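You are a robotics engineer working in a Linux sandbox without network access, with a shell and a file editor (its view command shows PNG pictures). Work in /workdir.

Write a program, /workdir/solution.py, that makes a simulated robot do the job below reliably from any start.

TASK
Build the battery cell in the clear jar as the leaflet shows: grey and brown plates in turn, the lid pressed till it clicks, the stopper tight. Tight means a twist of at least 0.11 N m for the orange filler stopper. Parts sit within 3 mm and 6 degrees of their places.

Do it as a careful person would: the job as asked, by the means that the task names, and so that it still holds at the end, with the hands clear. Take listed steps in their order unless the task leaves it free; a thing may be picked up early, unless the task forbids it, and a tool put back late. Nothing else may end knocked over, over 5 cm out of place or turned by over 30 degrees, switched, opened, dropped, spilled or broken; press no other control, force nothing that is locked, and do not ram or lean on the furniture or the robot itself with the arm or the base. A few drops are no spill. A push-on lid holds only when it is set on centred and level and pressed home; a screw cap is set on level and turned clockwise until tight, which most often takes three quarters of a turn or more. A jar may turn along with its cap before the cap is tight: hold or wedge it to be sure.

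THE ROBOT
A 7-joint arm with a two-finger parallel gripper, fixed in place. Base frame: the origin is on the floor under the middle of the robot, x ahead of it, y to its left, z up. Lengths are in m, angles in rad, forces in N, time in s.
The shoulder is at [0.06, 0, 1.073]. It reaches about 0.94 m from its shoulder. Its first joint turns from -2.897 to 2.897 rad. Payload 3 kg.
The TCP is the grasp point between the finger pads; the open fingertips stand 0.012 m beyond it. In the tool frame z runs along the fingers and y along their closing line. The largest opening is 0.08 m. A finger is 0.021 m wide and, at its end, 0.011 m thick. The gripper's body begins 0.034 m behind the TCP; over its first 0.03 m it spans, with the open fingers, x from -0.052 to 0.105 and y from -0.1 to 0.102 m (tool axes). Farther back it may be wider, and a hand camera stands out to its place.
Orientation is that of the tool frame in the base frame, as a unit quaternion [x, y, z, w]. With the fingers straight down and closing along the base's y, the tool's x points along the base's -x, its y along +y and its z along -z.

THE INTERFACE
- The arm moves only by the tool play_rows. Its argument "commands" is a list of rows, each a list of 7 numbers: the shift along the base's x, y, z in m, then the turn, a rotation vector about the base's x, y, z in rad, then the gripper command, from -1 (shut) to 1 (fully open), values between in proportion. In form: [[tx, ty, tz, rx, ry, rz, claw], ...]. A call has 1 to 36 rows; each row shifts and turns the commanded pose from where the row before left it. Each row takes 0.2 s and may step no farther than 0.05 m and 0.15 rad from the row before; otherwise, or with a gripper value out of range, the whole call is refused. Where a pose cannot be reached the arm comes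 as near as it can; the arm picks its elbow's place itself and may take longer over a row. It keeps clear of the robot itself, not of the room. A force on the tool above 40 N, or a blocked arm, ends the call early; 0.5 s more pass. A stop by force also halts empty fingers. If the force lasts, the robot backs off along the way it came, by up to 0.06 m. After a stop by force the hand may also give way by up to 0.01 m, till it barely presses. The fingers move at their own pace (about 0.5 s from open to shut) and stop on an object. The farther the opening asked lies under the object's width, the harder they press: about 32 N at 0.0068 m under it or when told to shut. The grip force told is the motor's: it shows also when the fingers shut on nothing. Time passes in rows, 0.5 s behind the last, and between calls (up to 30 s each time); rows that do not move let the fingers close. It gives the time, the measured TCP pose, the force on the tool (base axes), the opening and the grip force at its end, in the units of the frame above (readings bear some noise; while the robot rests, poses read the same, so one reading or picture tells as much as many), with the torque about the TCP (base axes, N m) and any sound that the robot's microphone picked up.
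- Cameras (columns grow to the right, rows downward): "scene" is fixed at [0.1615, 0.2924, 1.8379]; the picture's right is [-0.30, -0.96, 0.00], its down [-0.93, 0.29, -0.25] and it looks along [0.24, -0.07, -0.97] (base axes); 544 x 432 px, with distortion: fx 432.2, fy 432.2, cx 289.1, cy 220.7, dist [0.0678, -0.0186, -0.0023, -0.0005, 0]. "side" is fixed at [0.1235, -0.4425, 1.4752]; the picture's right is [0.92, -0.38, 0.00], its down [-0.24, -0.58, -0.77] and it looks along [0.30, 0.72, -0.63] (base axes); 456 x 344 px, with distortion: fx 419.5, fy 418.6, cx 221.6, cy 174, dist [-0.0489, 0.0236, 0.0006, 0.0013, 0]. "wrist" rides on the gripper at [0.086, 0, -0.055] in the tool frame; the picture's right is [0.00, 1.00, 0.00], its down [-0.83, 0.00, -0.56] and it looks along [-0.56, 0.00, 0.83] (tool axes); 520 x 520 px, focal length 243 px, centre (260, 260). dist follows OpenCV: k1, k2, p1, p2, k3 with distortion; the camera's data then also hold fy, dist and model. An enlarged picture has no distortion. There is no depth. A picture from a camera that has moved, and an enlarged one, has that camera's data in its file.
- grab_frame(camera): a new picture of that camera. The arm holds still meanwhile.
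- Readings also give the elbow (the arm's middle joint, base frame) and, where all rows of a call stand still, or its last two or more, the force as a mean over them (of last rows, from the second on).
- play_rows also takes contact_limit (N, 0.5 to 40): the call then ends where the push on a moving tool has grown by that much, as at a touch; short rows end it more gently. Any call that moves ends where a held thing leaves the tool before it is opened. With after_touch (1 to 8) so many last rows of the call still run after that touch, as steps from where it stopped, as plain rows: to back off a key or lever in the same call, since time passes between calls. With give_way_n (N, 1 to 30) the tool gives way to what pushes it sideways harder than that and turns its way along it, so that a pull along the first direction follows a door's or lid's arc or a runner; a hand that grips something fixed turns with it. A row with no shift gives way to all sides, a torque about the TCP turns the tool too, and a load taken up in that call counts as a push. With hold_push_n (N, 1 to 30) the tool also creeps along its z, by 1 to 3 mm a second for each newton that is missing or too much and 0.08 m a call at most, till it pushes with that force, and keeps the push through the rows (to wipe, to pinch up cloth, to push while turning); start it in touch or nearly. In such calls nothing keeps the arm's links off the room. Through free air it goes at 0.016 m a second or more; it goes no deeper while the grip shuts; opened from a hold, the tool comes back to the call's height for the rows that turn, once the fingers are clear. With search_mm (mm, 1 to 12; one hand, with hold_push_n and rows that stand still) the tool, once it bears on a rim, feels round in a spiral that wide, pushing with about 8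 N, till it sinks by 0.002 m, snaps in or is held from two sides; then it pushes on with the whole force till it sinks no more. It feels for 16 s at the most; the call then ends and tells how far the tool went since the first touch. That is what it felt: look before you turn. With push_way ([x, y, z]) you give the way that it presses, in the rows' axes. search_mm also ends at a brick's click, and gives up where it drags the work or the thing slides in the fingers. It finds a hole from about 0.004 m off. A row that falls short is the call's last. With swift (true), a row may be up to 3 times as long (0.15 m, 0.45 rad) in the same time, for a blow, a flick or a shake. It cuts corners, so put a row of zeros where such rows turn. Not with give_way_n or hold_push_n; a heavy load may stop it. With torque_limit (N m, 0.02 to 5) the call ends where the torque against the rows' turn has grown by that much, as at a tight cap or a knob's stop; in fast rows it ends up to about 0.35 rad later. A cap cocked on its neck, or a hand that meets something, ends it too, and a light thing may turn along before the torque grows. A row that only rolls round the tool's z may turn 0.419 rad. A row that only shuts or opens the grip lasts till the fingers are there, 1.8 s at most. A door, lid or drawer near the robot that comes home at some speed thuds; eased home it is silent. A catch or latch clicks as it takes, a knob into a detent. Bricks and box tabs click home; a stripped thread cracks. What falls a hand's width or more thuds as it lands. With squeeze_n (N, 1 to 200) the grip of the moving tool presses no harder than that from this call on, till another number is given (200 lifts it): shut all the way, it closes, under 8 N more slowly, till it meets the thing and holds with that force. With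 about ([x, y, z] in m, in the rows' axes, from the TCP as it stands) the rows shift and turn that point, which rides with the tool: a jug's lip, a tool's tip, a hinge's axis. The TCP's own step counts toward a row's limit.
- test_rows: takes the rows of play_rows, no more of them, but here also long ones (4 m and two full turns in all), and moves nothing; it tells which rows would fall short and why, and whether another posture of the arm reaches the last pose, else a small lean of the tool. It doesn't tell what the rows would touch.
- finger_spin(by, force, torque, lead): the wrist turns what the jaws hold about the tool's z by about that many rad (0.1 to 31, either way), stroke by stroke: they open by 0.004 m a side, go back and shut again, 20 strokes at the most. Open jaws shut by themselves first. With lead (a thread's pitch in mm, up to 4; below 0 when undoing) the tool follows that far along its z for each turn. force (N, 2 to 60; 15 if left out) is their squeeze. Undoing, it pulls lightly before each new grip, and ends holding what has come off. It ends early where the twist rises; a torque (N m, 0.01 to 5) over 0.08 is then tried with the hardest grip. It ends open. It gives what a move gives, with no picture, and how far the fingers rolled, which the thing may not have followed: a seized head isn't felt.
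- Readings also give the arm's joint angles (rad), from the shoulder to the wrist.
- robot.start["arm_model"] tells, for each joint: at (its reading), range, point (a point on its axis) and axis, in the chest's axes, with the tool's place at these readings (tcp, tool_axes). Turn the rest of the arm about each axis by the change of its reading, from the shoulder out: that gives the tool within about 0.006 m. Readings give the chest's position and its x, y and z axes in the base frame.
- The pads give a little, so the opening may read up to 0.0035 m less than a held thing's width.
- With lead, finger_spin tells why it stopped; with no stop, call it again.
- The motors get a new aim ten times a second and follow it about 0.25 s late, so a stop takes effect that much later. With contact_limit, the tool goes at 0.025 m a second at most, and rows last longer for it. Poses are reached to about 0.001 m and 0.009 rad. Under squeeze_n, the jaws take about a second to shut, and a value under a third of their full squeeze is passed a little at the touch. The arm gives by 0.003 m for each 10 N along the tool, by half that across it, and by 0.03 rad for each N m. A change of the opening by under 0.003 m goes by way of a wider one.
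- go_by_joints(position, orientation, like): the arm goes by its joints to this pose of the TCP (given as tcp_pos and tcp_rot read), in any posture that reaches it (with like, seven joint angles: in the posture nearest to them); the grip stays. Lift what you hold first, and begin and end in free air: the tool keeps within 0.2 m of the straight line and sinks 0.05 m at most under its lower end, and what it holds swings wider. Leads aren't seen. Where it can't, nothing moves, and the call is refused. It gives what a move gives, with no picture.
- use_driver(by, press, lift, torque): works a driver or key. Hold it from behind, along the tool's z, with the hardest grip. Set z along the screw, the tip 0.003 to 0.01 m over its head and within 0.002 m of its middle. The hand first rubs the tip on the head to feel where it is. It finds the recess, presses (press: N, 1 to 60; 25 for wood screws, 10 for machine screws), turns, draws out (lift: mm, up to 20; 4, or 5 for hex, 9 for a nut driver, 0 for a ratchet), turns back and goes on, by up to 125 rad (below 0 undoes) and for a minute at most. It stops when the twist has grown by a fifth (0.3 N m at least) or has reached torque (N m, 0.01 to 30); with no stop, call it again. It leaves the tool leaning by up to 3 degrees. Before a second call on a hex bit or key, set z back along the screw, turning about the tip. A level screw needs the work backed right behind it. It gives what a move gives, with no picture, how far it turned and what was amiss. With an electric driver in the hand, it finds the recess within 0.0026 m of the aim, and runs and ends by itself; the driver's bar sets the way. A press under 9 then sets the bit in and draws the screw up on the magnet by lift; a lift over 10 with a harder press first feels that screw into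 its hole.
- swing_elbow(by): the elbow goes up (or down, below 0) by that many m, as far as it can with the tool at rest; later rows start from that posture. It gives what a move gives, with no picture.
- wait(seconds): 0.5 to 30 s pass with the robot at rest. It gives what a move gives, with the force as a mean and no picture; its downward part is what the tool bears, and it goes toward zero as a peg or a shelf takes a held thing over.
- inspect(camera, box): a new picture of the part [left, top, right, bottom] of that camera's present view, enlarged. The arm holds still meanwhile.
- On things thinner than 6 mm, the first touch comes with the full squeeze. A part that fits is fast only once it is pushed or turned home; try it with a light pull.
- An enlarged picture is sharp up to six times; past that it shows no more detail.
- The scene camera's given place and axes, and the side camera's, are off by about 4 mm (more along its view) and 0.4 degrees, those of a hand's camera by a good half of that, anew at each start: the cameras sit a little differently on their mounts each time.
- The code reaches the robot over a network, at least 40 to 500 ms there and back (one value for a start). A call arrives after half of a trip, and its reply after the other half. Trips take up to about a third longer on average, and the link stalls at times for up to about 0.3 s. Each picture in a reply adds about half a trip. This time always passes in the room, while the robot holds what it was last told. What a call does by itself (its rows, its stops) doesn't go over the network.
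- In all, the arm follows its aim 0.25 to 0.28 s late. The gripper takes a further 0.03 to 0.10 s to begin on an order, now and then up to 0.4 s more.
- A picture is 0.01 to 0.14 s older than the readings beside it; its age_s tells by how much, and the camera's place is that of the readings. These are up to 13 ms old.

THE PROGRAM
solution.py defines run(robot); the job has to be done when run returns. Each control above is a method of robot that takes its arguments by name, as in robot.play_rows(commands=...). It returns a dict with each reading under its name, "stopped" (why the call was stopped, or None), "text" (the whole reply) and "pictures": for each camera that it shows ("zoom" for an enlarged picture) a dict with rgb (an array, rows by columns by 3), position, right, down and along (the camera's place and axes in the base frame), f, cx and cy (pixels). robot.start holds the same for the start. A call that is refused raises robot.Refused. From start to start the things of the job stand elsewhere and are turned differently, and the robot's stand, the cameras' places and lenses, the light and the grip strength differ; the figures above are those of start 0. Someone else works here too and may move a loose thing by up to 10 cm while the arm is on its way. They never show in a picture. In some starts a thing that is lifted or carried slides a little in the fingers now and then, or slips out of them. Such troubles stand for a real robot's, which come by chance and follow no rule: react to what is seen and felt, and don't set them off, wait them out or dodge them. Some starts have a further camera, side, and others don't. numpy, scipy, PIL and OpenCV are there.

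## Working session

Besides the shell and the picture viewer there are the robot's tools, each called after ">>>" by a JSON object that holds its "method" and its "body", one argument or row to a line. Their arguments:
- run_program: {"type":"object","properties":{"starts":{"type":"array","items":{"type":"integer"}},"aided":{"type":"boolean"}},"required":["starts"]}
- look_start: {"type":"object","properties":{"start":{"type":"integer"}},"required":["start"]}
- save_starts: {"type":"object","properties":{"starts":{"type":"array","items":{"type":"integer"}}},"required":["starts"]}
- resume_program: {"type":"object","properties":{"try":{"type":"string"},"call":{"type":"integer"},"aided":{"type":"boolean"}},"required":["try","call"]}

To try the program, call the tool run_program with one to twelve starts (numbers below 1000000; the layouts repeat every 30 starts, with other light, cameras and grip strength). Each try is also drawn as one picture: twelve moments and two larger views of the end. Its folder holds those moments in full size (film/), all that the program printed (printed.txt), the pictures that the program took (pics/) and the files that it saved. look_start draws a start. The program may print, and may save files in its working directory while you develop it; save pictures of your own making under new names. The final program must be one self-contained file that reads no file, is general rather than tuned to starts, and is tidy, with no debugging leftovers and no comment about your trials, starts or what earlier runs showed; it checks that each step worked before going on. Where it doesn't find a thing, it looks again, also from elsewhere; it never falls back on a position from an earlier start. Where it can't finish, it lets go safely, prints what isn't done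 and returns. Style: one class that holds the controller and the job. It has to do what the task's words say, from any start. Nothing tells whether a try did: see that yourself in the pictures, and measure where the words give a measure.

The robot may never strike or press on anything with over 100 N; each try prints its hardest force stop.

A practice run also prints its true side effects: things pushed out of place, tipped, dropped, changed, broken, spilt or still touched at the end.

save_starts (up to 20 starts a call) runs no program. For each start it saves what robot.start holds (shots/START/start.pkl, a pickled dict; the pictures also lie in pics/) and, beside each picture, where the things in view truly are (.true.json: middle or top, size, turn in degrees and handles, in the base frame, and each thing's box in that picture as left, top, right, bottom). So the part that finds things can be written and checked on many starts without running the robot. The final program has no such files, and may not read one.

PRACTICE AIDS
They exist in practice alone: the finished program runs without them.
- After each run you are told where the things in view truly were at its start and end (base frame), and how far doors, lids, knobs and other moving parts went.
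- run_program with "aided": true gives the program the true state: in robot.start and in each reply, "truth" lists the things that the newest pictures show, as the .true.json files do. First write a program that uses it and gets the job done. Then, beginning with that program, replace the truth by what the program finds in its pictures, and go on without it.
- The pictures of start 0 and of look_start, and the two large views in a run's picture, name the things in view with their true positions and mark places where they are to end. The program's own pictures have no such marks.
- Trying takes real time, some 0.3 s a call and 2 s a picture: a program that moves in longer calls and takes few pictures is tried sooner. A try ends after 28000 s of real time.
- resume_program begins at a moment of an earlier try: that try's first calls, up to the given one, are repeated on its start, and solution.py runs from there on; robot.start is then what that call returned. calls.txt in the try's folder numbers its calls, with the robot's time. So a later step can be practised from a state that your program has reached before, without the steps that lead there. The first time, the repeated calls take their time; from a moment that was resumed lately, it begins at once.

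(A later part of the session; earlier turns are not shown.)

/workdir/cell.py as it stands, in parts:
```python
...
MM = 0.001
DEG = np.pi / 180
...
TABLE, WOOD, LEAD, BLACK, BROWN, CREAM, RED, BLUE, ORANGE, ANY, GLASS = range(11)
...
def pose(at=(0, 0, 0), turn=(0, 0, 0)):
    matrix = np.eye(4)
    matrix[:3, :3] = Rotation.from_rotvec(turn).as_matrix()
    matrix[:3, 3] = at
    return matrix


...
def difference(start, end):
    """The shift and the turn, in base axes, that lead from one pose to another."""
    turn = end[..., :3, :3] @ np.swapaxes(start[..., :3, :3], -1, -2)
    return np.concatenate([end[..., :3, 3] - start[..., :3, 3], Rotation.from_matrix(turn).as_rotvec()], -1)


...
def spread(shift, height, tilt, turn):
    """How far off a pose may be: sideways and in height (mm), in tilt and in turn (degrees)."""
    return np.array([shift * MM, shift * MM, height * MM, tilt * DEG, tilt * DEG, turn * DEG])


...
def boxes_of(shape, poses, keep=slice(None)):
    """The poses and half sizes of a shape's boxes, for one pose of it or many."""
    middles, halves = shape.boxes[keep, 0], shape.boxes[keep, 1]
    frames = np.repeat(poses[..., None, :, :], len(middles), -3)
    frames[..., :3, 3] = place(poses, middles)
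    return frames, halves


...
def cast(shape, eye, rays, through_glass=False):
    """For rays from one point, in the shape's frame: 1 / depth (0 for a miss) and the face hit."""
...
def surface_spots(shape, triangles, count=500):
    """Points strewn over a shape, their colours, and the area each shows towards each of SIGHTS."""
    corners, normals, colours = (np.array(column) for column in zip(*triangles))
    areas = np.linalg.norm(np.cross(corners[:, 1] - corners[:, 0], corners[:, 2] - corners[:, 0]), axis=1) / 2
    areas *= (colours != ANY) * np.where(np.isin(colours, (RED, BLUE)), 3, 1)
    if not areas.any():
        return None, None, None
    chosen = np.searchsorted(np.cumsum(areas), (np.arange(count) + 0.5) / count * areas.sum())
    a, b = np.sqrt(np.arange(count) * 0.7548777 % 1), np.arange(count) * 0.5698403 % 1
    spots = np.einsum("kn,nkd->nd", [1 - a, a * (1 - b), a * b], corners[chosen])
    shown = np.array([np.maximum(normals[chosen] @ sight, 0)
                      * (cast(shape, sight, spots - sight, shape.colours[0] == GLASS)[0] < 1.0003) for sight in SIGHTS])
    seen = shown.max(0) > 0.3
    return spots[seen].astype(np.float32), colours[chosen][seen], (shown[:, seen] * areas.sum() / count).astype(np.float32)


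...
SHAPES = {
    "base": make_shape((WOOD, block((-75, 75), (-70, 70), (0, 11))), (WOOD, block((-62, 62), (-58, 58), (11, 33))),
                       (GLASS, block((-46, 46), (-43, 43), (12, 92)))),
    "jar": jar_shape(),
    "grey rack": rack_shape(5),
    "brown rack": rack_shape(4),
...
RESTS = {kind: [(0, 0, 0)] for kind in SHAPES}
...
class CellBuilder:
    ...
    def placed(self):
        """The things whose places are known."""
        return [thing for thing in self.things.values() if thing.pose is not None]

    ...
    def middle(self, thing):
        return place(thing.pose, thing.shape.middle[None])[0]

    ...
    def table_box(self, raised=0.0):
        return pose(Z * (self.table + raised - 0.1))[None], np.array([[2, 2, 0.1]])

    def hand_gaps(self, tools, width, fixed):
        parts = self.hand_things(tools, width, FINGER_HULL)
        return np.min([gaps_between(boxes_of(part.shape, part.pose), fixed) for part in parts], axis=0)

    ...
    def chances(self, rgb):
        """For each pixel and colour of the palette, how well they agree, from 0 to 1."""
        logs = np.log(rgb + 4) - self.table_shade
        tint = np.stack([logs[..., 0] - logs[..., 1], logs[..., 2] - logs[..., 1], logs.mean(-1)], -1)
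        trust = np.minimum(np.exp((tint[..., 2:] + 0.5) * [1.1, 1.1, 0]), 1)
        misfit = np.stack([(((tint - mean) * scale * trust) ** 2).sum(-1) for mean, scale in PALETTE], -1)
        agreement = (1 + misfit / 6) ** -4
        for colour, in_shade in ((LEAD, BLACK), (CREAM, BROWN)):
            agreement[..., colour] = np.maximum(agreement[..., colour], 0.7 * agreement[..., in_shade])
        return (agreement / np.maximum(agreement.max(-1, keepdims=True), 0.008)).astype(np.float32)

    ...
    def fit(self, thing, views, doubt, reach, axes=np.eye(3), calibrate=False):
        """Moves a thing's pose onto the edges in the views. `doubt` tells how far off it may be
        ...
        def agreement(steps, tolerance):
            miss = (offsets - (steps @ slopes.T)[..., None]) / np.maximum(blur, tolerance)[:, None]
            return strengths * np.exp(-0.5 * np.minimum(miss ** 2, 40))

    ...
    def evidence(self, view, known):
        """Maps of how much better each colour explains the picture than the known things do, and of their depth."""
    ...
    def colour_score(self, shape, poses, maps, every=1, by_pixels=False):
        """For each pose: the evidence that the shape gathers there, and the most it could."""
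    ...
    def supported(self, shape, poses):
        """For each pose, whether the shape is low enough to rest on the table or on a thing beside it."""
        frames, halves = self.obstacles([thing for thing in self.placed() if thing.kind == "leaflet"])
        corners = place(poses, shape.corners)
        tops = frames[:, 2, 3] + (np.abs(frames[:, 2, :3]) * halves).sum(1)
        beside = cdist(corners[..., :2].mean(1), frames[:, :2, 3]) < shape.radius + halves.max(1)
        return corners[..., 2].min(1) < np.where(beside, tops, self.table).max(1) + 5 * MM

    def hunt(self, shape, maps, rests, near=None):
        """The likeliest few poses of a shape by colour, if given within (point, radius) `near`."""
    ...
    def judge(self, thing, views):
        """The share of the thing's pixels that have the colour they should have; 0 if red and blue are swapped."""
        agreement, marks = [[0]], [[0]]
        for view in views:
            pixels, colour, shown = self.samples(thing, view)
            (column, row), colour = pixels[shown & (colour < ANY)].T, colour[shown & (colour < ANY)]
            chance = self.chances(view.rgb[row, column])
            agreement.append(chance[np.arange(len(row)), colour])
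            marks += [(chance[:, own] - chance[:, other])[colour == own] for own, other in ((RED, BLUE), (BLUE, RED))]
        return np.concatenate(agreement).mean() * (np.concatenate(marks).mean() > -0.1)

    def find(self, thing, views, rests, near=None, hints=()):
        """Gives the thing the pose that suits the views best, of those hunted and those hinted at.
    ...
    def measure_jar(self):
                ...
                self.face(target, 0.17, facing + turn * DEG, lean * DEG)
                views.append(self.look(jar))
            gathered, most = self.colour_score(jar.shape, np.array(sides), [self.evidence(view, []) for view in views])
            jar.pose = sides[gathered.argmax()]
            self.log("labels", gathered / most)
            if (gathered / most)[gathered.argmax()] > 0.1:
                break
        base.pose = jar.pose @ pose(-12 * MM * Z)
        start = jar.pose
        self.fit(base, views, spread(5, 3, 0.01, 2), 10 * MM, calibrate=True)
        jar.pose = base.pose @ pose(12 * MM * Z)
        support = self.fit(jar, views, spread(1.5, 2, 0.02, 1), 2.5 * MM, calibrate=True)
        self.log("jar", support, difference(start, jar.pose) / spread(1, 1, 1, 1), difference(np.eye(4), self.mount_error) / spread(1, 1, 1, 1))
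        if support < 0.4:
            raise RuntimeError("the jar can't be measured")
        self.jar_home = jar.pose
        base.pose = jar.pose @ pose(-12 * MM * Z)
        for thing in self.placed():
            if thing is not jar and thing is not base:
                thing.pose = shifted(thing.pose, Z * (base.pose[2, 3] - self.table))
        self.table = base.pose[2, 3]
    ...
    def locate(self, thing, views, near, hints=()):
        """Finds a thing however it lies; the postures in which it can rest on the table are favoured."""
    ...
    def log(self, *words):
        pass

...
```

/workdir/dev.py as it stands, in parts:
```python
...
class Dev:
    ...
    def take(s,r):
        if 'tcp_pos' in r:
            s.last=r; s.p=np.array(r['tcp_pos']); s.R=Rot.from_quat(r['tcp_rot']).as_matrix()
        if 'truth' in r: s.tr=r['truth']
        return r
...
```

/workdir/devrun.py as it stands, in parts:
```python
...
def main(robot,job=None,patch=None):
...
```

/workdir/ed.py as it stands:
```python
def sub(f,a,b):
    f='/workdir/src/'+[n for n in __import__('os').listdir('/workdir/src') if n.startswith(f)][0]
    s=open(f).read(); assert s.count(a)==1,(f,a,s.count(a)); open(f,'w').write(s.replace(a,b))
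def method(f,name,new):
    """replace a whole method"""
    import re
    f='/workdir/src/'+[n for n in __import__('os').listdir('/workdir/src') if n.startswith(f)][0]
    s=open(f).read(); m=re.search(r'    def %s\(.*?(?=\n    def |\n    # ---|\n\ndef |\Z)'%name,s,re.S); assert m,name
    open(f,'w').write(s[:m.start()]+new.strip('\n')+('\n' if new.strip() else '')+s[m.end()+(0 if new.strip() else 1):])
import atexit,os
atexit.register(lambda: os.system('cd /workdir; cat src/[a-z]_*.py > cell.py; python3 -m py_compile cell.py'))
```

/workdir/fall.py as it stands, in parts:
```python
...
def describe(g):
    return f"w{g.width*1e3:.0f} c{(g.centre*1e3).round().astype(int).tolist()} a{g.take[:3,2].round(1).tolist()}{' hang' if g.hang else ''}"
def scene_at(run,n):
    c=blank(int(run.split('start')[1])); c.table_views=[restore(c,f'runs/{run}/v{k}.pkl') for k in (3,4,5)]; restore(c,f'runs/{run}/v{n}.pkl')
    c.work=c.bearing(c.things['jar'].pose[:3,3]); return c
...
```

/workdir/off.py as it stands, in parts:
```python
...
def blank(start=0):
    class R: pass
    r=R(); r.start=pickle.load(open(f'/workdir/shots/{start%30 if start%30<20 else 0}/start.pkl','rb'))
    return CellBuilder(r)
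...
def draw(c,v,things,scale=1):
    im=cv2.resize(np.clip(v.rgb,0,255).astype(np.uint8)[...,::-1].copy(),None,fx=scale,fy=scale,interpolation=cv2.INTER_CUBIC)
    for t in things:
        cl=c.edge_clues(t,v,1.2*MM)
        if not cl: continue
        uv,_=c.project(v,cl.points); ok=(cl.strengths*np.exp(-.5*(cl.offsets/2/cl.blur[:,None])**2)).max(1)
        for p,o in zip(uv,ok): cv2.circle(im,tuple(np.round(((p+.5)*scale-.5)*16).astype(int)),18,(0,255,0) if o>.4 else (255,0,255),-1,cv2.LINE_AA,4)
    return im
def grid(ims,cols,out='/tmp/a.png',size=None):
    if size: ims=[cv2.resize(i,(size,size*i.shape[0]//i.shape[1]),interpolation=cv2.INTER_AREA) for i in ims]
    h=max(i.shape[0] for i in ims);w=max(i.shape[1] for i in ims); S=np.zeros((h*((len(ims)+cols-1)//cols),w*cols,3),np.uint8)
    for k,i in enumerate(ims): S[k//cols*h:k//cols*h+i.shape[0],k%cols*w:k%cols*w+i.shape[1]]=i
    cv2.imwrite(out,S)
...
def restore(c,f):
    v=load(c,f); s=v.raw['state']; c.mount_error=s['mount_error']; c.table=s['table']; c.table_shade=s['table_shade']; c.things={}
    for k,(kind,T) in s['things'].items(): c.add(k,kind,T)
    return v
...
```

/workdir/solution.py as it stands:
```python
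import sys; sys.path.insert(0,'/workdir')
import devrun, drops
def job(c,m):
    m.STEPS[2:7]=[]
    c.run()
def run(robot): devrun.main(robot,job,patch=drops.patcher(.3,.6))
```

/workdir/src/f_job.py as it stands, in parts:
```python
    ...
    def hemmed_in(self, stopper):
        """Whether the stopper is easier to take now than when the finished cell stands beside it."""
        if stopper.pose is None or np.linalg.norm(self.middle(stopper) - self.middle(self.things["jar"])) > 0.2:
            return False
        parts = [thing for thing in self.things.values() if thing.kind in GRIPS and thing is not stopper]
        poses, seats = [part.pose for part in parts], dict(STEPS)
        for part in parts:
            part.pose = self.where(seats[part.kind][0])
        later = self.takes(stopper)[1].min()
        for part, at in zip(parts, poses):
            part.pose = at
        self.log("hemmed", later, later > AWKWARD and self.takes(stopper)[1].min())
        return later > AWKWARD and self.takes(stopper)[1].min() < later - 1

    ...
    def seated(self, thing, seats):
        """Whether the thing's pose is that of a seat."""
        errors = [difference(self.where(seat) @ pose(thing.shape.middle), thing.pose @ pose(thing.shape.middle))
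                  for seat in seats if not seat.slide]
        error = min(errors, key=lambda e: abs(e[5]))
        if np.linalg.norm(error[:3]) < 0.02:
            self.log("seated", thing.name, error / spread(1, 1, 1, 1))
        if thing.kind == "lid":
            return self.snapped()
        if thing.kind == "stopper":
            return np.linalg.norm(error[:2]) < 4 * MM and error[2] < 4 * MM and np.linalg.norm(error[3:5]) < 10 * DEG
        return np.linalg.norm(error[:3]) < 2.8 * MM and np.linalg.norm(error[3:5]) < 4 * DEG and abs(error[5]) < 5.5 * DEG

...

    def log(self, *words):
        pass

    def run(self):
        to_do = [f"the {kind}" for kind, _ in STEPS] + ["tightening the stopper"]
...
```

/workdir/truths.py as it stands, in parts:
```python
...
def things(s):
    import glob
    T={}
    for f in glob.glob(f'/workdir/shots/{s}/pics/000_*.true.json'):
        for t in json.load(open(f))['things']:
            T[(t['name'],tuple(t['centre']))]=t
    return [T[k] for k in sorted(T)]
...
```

```bash
cd /workdir; cat > /tmp/t.py <<'E'
import sys; sys.path.insert(0,'/workdir')
from fall import *
c=scene_at('026_start65',37); t=c.things['brown plate 1']
print(t.pose,c.table)
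for g in FALLEN_PLATE_GRIPS:
    T=(t.pose@g.take)[None]
    if T[0,2,2]<-.6 and g.width>.01 and g.take[0,1]+g.take[2,1]>0:
        gaps={o.name:round(min(c.hand_gaps(T,w,boxes_of(o.shape,o.pose))[0] for w in (g.opening,g.width))*1e3,1) for o in c.placed() if o is not t}
        print(describe(g),round(c.hand_gaps(T,g.opening,c.table_box())[0]*1e3,1),{k:v for k,v in gaps.items() if v<2})
E
python3 - < /tmp/t.py
```

```text
[[ 0.72  0.22 -0.65  0.58]
 [ 0.62  0.2   0.76  0.06]
 [ 0.29 -0.96  0.01  0.75]
 [ 0.    0.    0.    1.  ]] 0.7393744853424018
w14 c[25, 0, 80] a[0.0, 1.0, 0.0] hang 12.8 {'base': np.float64(-20.8), 'jar': np.float64(-20.8), 'brown plate 4': np.float64(-10.7), 'grey plate 5': np.float64(-11.2)}
w14 c[25, 0, 80] a[0.0, 0.9, -0.4] hang 12.9 {'base': np.float64(-35.0), 'jar': np.float64(-35.0), 'brown plate 4': np.float64(-1.8), 'grey plate 5': np.float64(-17.8)}
w14 c[25, 0, 80] a[0.0, 0.8, -0.6] hang -5.4 {'base': np.float64(-35.3), 'jar': np.float64(-35.0), 'grey plate 5': np.float64(-25.5)}
w14 c[25, 0, 80] a[0.0, 0.9, 0.4] hang 12.9 {'brown rack': np.float64(-1.7), 'brown plate 4': np.float64(-10.7)}
w14 c[25, 0, 80] a[0.0, 0.8, 0.6] hang 12.9 {'brown rack': np.float64(-10.5), 'brown plate 4': np.float64(-9.3)}
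w68 c[0, 0, 34] a[0.0, 1.0, 0.0] 9.8 {'base': np.float64(-11.1), 'jar': np.float64(-10.9), 'brown plate 3': np.float64(-2.3), 'brown plate 4': np.float64(-16.6), 'grey plate 5': np.float64(-2.0), 'lid': np.float64(-1.2)}
w68 c[0, 0, 34] a[0.4, 0.9, 0.0] -14.5 {'brown rack': np.float64(-35.0), 'base': np.float64(-0.5), 'jar': np.float64(0.1), 'brown plate 3': np.float64(-14.3), 'brown plate 4': np.float64(-29.8), 'lid': np.float64(-4.9)}
w68 c[0, 0, 34] a[-0.4, 0.9, 0.0] 13.4 {'base': np.float64(-11.0), 'jar': np.float64(-10.8), 'brown plate 4': np.float64(-1.4), 'grey plate 5': np.float64(-2.0), 'lid': np.float64(-3.1)}
w68 c[-15, 0, 34] a[0.0, 1.0, 0.0] 5.5 {'base': np.float64(-6.9), 'jar': np.float64(-6.4), 'brown plate 3': np.float64(-17.2), 'brown plate 4': np.float64(-11.9), 'grey plate 5': np.float64(-1.1)}
w68 c[-15, 0, 34] a[0.4, 0.9, 0.0] -18.9 {'brown rack': np.float64(-35.0), 'brown plate 3': np.float64(-25.4), 'brown plate 4': np.float64(-23.8), 'lid': np.float64(-9.3)}
w68 c[-15, 0, 34] a[-0.4, 0.9, 0.0] 9.0 {'base': np.float64(-12.6), 'jar': np.float64(-11.4), 'brown plate 4': np.float64(-1.4), 'grey plate 5': np.float64(-2.0)}
w14 c[25, -5, 88] a[0.0, 0.6, -0.8] -33.7 {'base': np.float64(-61.6), 'jar': np.float64(-60.9), 'grey plate 5': np.float64(-52.7)}
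w14 c[25, -5, 88] a[0.0, 0.9, -0.5] 3.5 {'base': np.float64(-35.0), 'jar': np.float64(-35.0), 'grey plate 5': np.float64(-24.0)}
w14 c[25, 5, 88] a[0.0, 0.6, -0.8] -35.0 {'base': np.float64(-63.4), 'jar': np.float64(-62.2), 'grey plate 5': np.float64(-52.7)}
w14 c[25, 5, 88] a[0.0, 0.9, -0.5] -6.1 {'brown rack': np.float64(-2.6), 'base': np.float64(-39.4), 'jar': np.float64(-38.5), 'grey plate 5': np.float64(-29.0), 'rest': np.float64(0.5)}
```

```bash
cd /workdir; cat > /tmp/t.py <<'E'
from ed import *
sub('d','''        for colour, in_shade in ((LEAD, BLACK), (CREAM, BROWN)):
            agreement[..., colour] = np.maximum(agreement[..., colour], 0.7 * agreement[..., in_shade])
''','''        agreement[..., LEAD] = np.maximum(agreement[..., LEAD], 0.7 * agreement[..., BLACK])  # lead looks black in shade
''')
sub('e','''            agreement.append(chance''','''            chance[:, CREAM] = np.maximum(chance[:, CREAM], 0.7 * chance[:, BROWN])  # cream looks brown in shade
            agreement.append(chance''')
E
python3 - < /tmp/t.py
cat > /tmp/t2.py <<'E'
from off import *
import time
ims=[]
for run,n,name in (('026_start62',33,'brown plate 1'),('026_start66',33,'brown plate 1')):
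    c=blank(int(run[-2:])); V6=[restore(c,f'runs/{run}/v{k}.pkl') for k in (3,4,5)]; V=[restore(c,f'runs/{run}/v{k}.pkl') for k in (n-2,n-1,n)]
    t=c.things[name]; t.pose=None
    if c.things['leaflet'].pose is None: c.find(c.things['leaflet'],V6,RESTS['leaflet'])
    maps=[c.evidence(v,c.placed()) for v in V]
    H=c.hunt(t.shape,maps,None,(c.middle(c.things['jar']),.2))
    for t.pose in H: print(c.middle(t)*1e3,c.colour_score(t.shape,t.pose[None],maps,by_pixels=True),c.fit(t,V,spread(5,5,8,8),6*MM))
    best=[]
    for y,a,z,x,f in product((8,16,24,32),range(0,360,10),(80,90,100,110),(-16,-8,0,8,16),(0,180)):
        best.append(c.things['jar'].pose@pose(np.array([x,y,z])*MM,Y*a*DEG)@pose(turn=Z*f*DEG)@pose(-Z*.034))
    best=np.array(best); g,m=c.colour_score(t.shape,best,maps,by_pixels=True)
    for k in np.argsort(-g)[2::-1]:
        t.pose=best[k]; s=c.fit(t,V,spread(5,5,8,8),6*MM); print('grid',g[k],m[k],s,c.judge(t,V),c.middle(t)*1e3,c.colour_score(t.shape,t.pose[None],maps,by_pixels=True))
    ims+=[draw(c,v,[t],2)[300:800,270:770] for v in V]
grid(ims,3,size=400)
E
python3 - < /tmp/t2.py
```

```text
[490.54 160.47 852.  ] (array([0.02]), array([0.08])) 0.43542750129257823
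[489.93 163.99 851.55] (array([0.02]), array([0.05])) 0.4334388411879131
[492.05 155.93 850.89] (array([0.01]), array([0.07])) 0.6796836232032066
[493.92 140.34 862.35] (array([0.01]), array([0.05])) 0.16829195536918476
grid -0.003825308056548238 0.15043345566256142 0.6833343081021869 0.9233561547382596 [484.89 156.32 851.26] (array([0.]), array([0.13]))
grid -0.0035426768008619547 0.1275489563809166 0.690658534629452 0.923458619772032 [484.91 156.31 851.24] (array([0.]), array([0.13]))
grid -0.0010507204569876194 0.1394373877660761 0.6871894163891231 0.9234650822171608 [484.88 156.3  851.29] (array([0.]), array([0.13]))
[270.11 554.88 851.72] (array([0.01]), array([0.06])) 0.18289105166358297
[252.97 557.65 854.52] (array([0.01]), array([0.05])) 0.18546213759466898
[256.95 568.42 839.19] (array([0.01]), array([0.06])) 0.3344875364652086
[237.61 548.23 876.49] (array([0.01]), array([0.04])) 0.28096721243476974
[273.53 560.64 835.34] (array([0.01]), array([0.05])) 0.1985833955528069
[272.5  558.07 841.81] (array([0.01]), array([0.03])) 0.19983099386858053
grid -0.0042807623103726655 0.11988612178130245 0.6882853840023055 0.9343906045758553 [257.43 548.91 850.01] (array([-0.01]), array([0.13]))
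grid -0.0039509137859568 0.11598191882832146 0.6896861999468488 0.9323666477950188 [257.46 548.79 850.15] (array([-0.01]), array([0.13]))
grid -0.0016629870515316725 0.10916150507865643 0.6879559430206784 0.93448790296507 [257.43 548.91 850.02] (array([-0.01]), array([0.13]))
```

View /tmp/a.png

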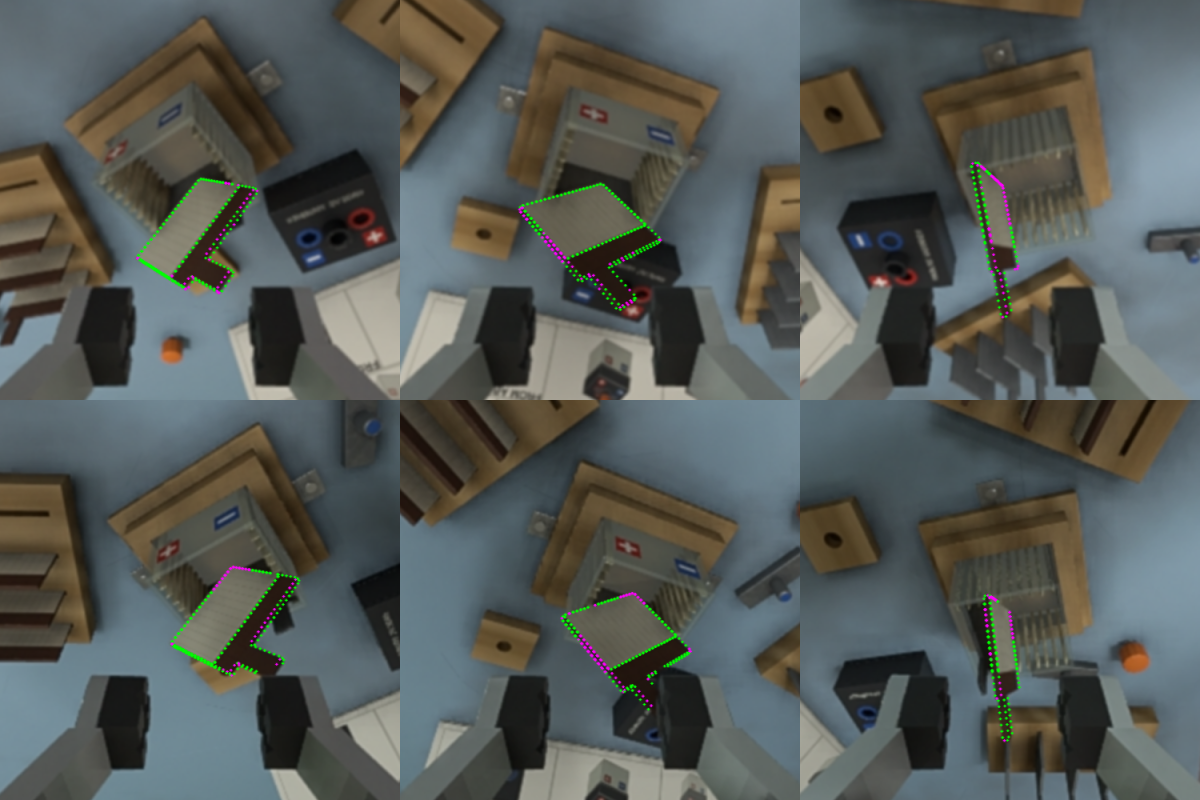

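```bash
cd /workdir; cat > /tmp/t2.py <<'E'
from off import *
s=SHAPES['brown plate']; face=(s.spots[:,2]<.051)&(abs(s.spots[:,1])>.0019)
print(len(s.spots),[(k,(face&(s.spot_colours==k)).sum(),s.spot_areas[:,face&(s.spot_colours==k)].sum()) for k in (BROWN,CREAM)])
for k,s in SHAPES.items():
    if s.spots is not None: print(k,len(s.spots),np.bincount(s.spot_colours))
E
python3 - < /tmp/t2.py
```

```text
359 [(4, np.int64(138), np.float32(0.40815878)), (5, np.int64(138), np.float32(0.4113698))]
base 290 [  0 290]
jar 500 [  0   0   0   0   0   0 250 250]
grey rack 500 [  0 500]
brown rack 500 [  0 500]
grey plate 497 [  0   0 497]
brown plate 359 [  0   0   0   0 219 140]
long strap 469 [  0   0 453   0   0   0   0  16]
short strap 462 [  0   0 443   0   0   0  19]
lid 438 [  0   0   0 387   0   0  25  26]
stopper 455 [  0   0   0   0   0   0   0   0 455]
leaflet 500 [  0   0   0   0   0 500]
rest 500 [  0 500]
```

```bash
cd /workdir; cat > /tmp/t.py <<'E'
from ed import *
sub('a','''    shown = np.array([np.maximum(normals[chosen] @ sight, 0)
                      * (cast(shape, sight, spots - sight, shape.colours[0] == GLASS)[0] < 1.0003) for sight in SIGHTS])
''','''    shown = np.array([np.maximum(normals[chosen] @ sight, 0) * (nearness < 1.0003) * (shape.colours[face] == colours[chosen])
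                      for sight in SIGHTS for nearness, face in [cast(shape, sight, spots - sight, shape.colours[0] == GLASS)]])
''')
E
python3 - < /tmp/t.py; python3 - < /tmp/t2.py
cat > /tmp/t3.py <<'E'
from off import *
import time
for run,n,name in (('026_start62',33,'brown plate 1'),('026_start66',33,'brown plate 1'),('026_start65',33,'brown plate 1')):
    c=blank(int(run[-2:])); V6=[restore(c,f'runs/{run}/v{k}.pkl') for k in (3,4,5)]; V=[restore(c,f'runs/{run}/v{k}.pkl') for k in (n-2,n-1,n)]
    t=c.things[name]; t.pose=None
    if c.things['leaflet'].pose is None: c.find(c.things['leaflet'],V6,RESTS['leaflet'])
    c.log=lambda *w: (w[0]!='  cand') and print(*w)
    for k in range(2): c.find(t,V,None,(c.middle(c.things['jar']),.2))
E
python3 - < /tmp/t3.py
```

```text
216 [(4, np.int64(1), np.float32(0.002235288)), (5, np.int64(138), np.float32(0.4113698))]
base 290 [  0 290]
jar 500 [  0   0   0   0   0   0 250 250]
grey rack 500 [  0 500]
brown rack 500 [  0 500]
grey plate 497 [  0   0 497]
brown plate 216 [  0   0   0   0  76 140]
long strap 464 [  0   0 448   0   0   0   0  16]
short strap 458 [  0   0 439   0   0   0  19]
lid 409 [  0   0   0 370   0   0  19  20]
stopper 455 [  0   0   0   0   0   0   0   0 455]
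leaflet 500 [  0   0   0   0   0 500]
rest 494 [  0 494]
find brown plate 1 True [58.61 58.57] [484.88 156.29 851.28]
find brown plate 1 True [58.64 58.56 58.45] [484.9  156.29 851.26]
find brown plate 1 True [58.32 58.18] [257.44 548.89 850.02]
find brown plate 1 True [58.55 58.26] [257.43 548.86 850.06]
find brown plate 1 True [90.4  74.01] [553.74  93.24 751.08]
find brown plate 1 True [90.41 74.02] [553.75  93.25 751.07]
```

```bash
cd /workdir; (RUNS="018 020 024 025 026" PART=0 python3 - < reg.py > /tmp/o0 2>&1 &  RUNS="018 020 024 025 026" PART=1 python3 - < reg.py > /tmp/o1 2>&1; wait); cat /tmp/o0 /tmp/o1
```

```text
Still running in the background as job /tmp/bash_jobs.1000/b5ee1681edd7 (pid 8092).
```

```bash
cd /workdir; cat > /tmp/t.py <<'E'
from ed import *
sub('f','''        if np.linalg.norm(error[:3]) < 0.02:
            self.log("seated", thing.name, error / spread(1, 1, 1, 1))
''','''        self.log("seated", thing.name, error / spread(1, 1, 1, 1)) if np.linalg.norm(error[:3]) < 0.02 else None
''')
sub('e','''        start = jar.pose
''','')
sub('e','difference(start, jar.pose) / spread(1, 1, 1, 1), ','')
E
python3 - < /tmp/t.py
cat > build.py <<'E'
"""src -> final.py (standalone, no logging)"""
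import glob,re
s=''.join(open(f).read() for f in sorted(glob.glob('/workdir/src/[a-z]_*.py')))
s=s.replace('    def log(self, *words):\n        pass\n\n','')
s=''.join(l for l in s.splitlines(True) if not l.lstrip().startswith('self.log('))
assert 'self.log' not in s
compile(s,'final','exec'); open('/workdir/final.py','w').write(s); print(len(s.splitlines()),'lines, longest',max(map(len,s.splitlines())))
E
python3 build.py; python3 -m pyflakes final.py 2>&1 | head
cat > dev.py <<'E'
import sys; sys.path.insert(0,'/workdir'); import devrun
def run(robot): devrun.main(robot)
E
```

```text
1524 lines, longest 147
python3.13: No module named pyflakes
```

```bash
cd /workdir; cat /tmp/o0 /tmp/o1; cp final.py solution.py
```

```text
026_start65 51 brown plate 3 OFFf217
57 of 58
020_start39 83 stopper OFFc59
025_start33 90 brown plate 4 FALSE
025_start33 97 brown plate 4 FALSE
025_start33 104 brown plate 4 FALSE
53 of 57
```

```bash
cd /workdir; cat > /tmp/t3.py <<'E'
from off import *
ims=[]
for run,n,name in (('025_start33',90,'brown plate 4'),('020_start39',83,'stopper')):
    c=blank(int(run[-2:])); V=[restore(c,f'runs/{run}/v{k}.pkl') for k in (n-2,n-1,n)]
    t=c.things[name]; c.log=lambda *w: (w[0]!='  cand') and print(*w); print(c.middle(t))
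    ok=c.locate(t,V,(c.middle(t),.06),[t.pose]); ims+=[draw(c,v,[t] if ok else [],400/v.rgb.shape[0]) for v in V]
grid(ims,3)
E
python3 - < /tmp/t3.py
```

```text
[0.39 0.34 0.74]
recognise brown plate 4 [79.96 79.    8.61] [452.38 355.26 792.65]
[0.18 0.57 0.76]
find stopper True [79.26 78.96 62.35 61.57 61.38 61.28 61.18 61.  ] [181.14 571.6  753.55]
find stopper False [79.89 79.8  79.4  78.48 77.86 77.37] [181.2  571.64 753.54]
find stopper False [] 0
find stopper False [60.9] [181.19 571.73 760.46]
```

View /tmp/a.png

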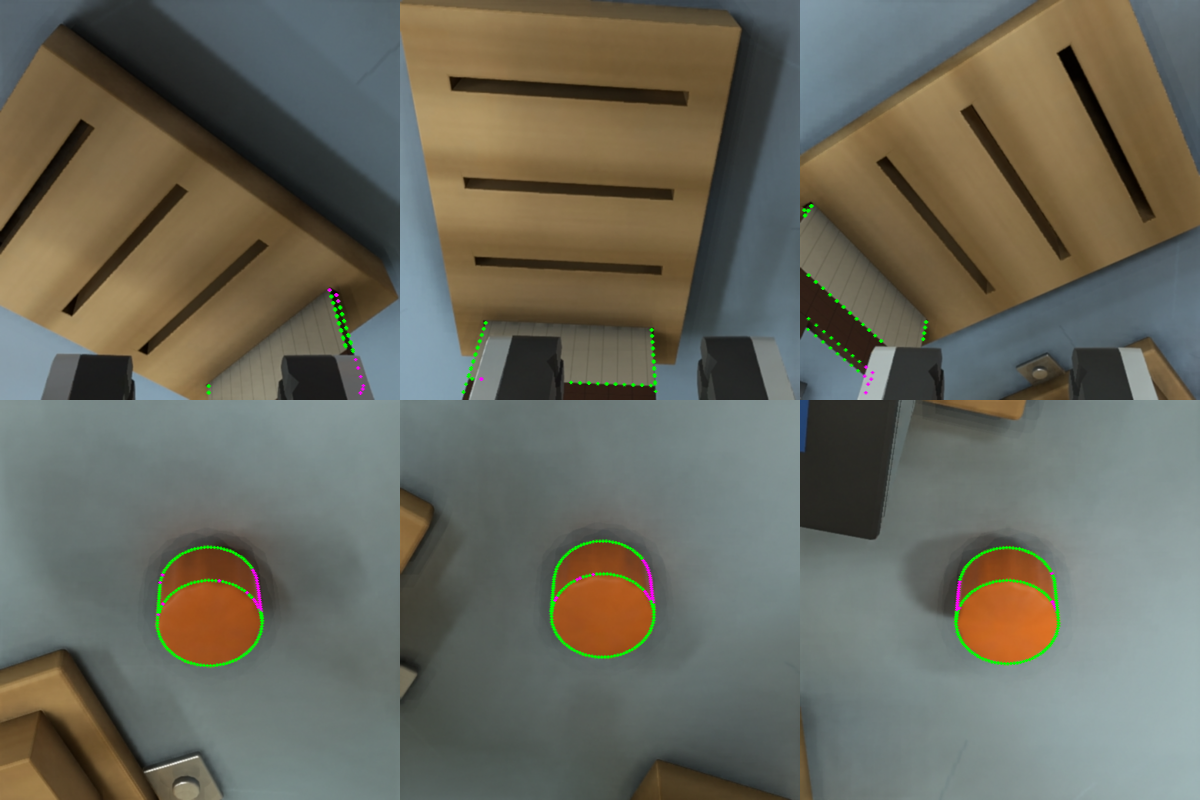

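>>> {"method": "run_program", "body": {
  "starts": [67,69]
}}

```text
start 67: the program ran to its end; ended at 661 s after 278 calls; force stops 0; side effects: none; picture: runs/027_start67/film.png
truly, at the start (base frame, m): grey negative plate middle [0.039, 0.645, 0.794], turned -23.0 degrees; grey negative plate middle [0.055, 0.682, 0.794], turned -23.0 degrees; grey negative plate middle [0.07, 0.718, 0.794], turned -23.0 degrees; grey negative plate middle [0.086, 0.755, 0.794], turned -23.0 degrees; grey negative plate middle [0.102, 0.792, 0.794], turned -23.0 degrees; long post strap middle [-0.095, 0.785, 0.758], turned 147.0 degrees; brown positive plate middle [0.286, 0.373, 0.794], turned -43.0 degrees; brown positive plate middle [0.313, 0.402, 0.794], turned -43.0 degrees; brown positive plate middle [0.341, 0.431, 0.794], turned -43.0 degrees; brown positive plate middle [0.368, 0.46, 0.794], turned -43.0 degrees; short post strap middle [0.568, 0.573, 0.758], turned 98.0 degrees; black cell lid middle [0.268, 0.813, 0.767], turned 16.0 degrees; orange filler stopper middle [0.464, 0.638, 0.754], turned -10.0 degrees; grey plate board middle [0.07, 0.718, 0.753], turned -23.0 degrees
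truly, at the end (base frame, m): grey negative plate middle [0.242, 0.666, 0.808], turned -45.0 degrees; grey negative plate middle [0.231, 0.655, 0.808], turned -45.0 degrees; grey negative plate middle [0.219, 0.644, 0.808], turned -45.0 degrees; grey negative plate middle [0.207, 0.633, 0.808], turned -45.0 degrees; grey negative plate middle [0.196, 0.622, 0.808], turned -45.0 degrees; long post strap middle [0.202, 0.662, 0.867], turned 135.0 degrees; brown positive plate middle [0.236, 0.661, 0.808], turned -45.0 degrees; brown positive plate middle [0.224, 0.65, 0.808], turned -45.0 degrees; brown positive plate middle [0.213, 0.638, 0.808], turned -45.0 degrees; brown positive plate middle [0.202, 0.627, 0.808], turned -45.0 degrees; short post strap middle [0.237, 0.627, 0.867], turned 134.0 degrees; black cell lid middle [0.219, 0.644, 0.854], turned -45.0 degrees; orange filler stopper middle [0.219, 0.644, 0.887], turned 38.0 degrees; brown plate board middle [0.327, 0.417, 0.753], turned -43.0 degrees; clear cell jar middle [0.219, 0.644, 0.792], turned -45.0 degrees
The cell is built.

start 69: the program ran to its end; ended at 695 s after 298 calls; force stops 0; side effects: none; picture: runs/027_start69/film.png
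truly, at the start (base frame, m): grey negative plate middle [0.148, 0.707, 0.794], turned -35.0 degrees; grey negative plate middle [0.171, 0.74, 0.794], turned -35.0 degrees; grey negative plate middle [0.194, 0.773, 0.794], turned -35.0 degrees; grey negative plate middle [0.217, 0.806, 0.794], turned -35.0 degrees; grey negative plate middle [0.24, 0.838, 0.794], turned -35.0 degrees; long post strap middle [0.36, 0.636, 0.758], turned -152.0 degrees; brown positive plate middle [0.414, 0.269, 0.794], turned -14.0 degrees; brown positive plate middle [0.424, 0.308, 0.794], turned -14.0 degrees; brown positive plate middle [0.433, 0.347, 0.794], turned -14.0 degrees; brown positive plate middle [0.443, 0.386, 0.794], turned -14.0 degrees; short post strap middle [0.594, 0.477, 0.758], turned 118.0 degrees; black cell lid middle [0.442, 0.697, 0.767], turned 125.0 degrees; orange filler stopper middle [0.181, 0.571, 0.754], turned -4.0 degrees; brown plate board middle [0.428, 0.327, 0.753], turned -14.0 degrees
truly, at the end (base frame, m): grey negative plate middle [0.348, 0.561, 0.808], turned -45.0 degrees; grey negative plate middle [0.336, 0.549, 0.808], turned -45.0 degrees; grey negative plate middle [0.325, 0.538, 0.808], turned -45.0 degrees; grey negative plate middle [0.314, 0.527, 0.808], turned -45.0 degrees; grey negative plate middle [0.302, 0.516, 0.808], turned -45.0 degrees; long post strap middle [0.307, 0.556, 0.867], turned 135.0 degrees; brown positive plate middle [0.342, 0.555, 0.808], turned -45.0 degrees; brown positive plate middle [0.331, 0.543, 0.808], turned -45.0 degrees; brown positive plate middle [0.32, 0.532, 0.808], turned -45.0 degrees; brown positive plate middle [0.309, 0.521, 0.808], turned -45.0 degrees; short post strap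 middle [0.343, 0.52, 0.867], turned 135.0 degrees; black cell lid middle [0.325, 0.538, 0.854], turned -45.0 degrees; orange filler stopper middle [0.325, 0.538, 0.887], turned -12.0 degrees; clear cell jar middle [0.325, 0.538, 0.792], turned -45.0 degrees; brown plate board middle [0.428, 0.327, 0.753], turned -14.0 degrees
Trying again, as the lid is not where it was.
The cell is built.
```

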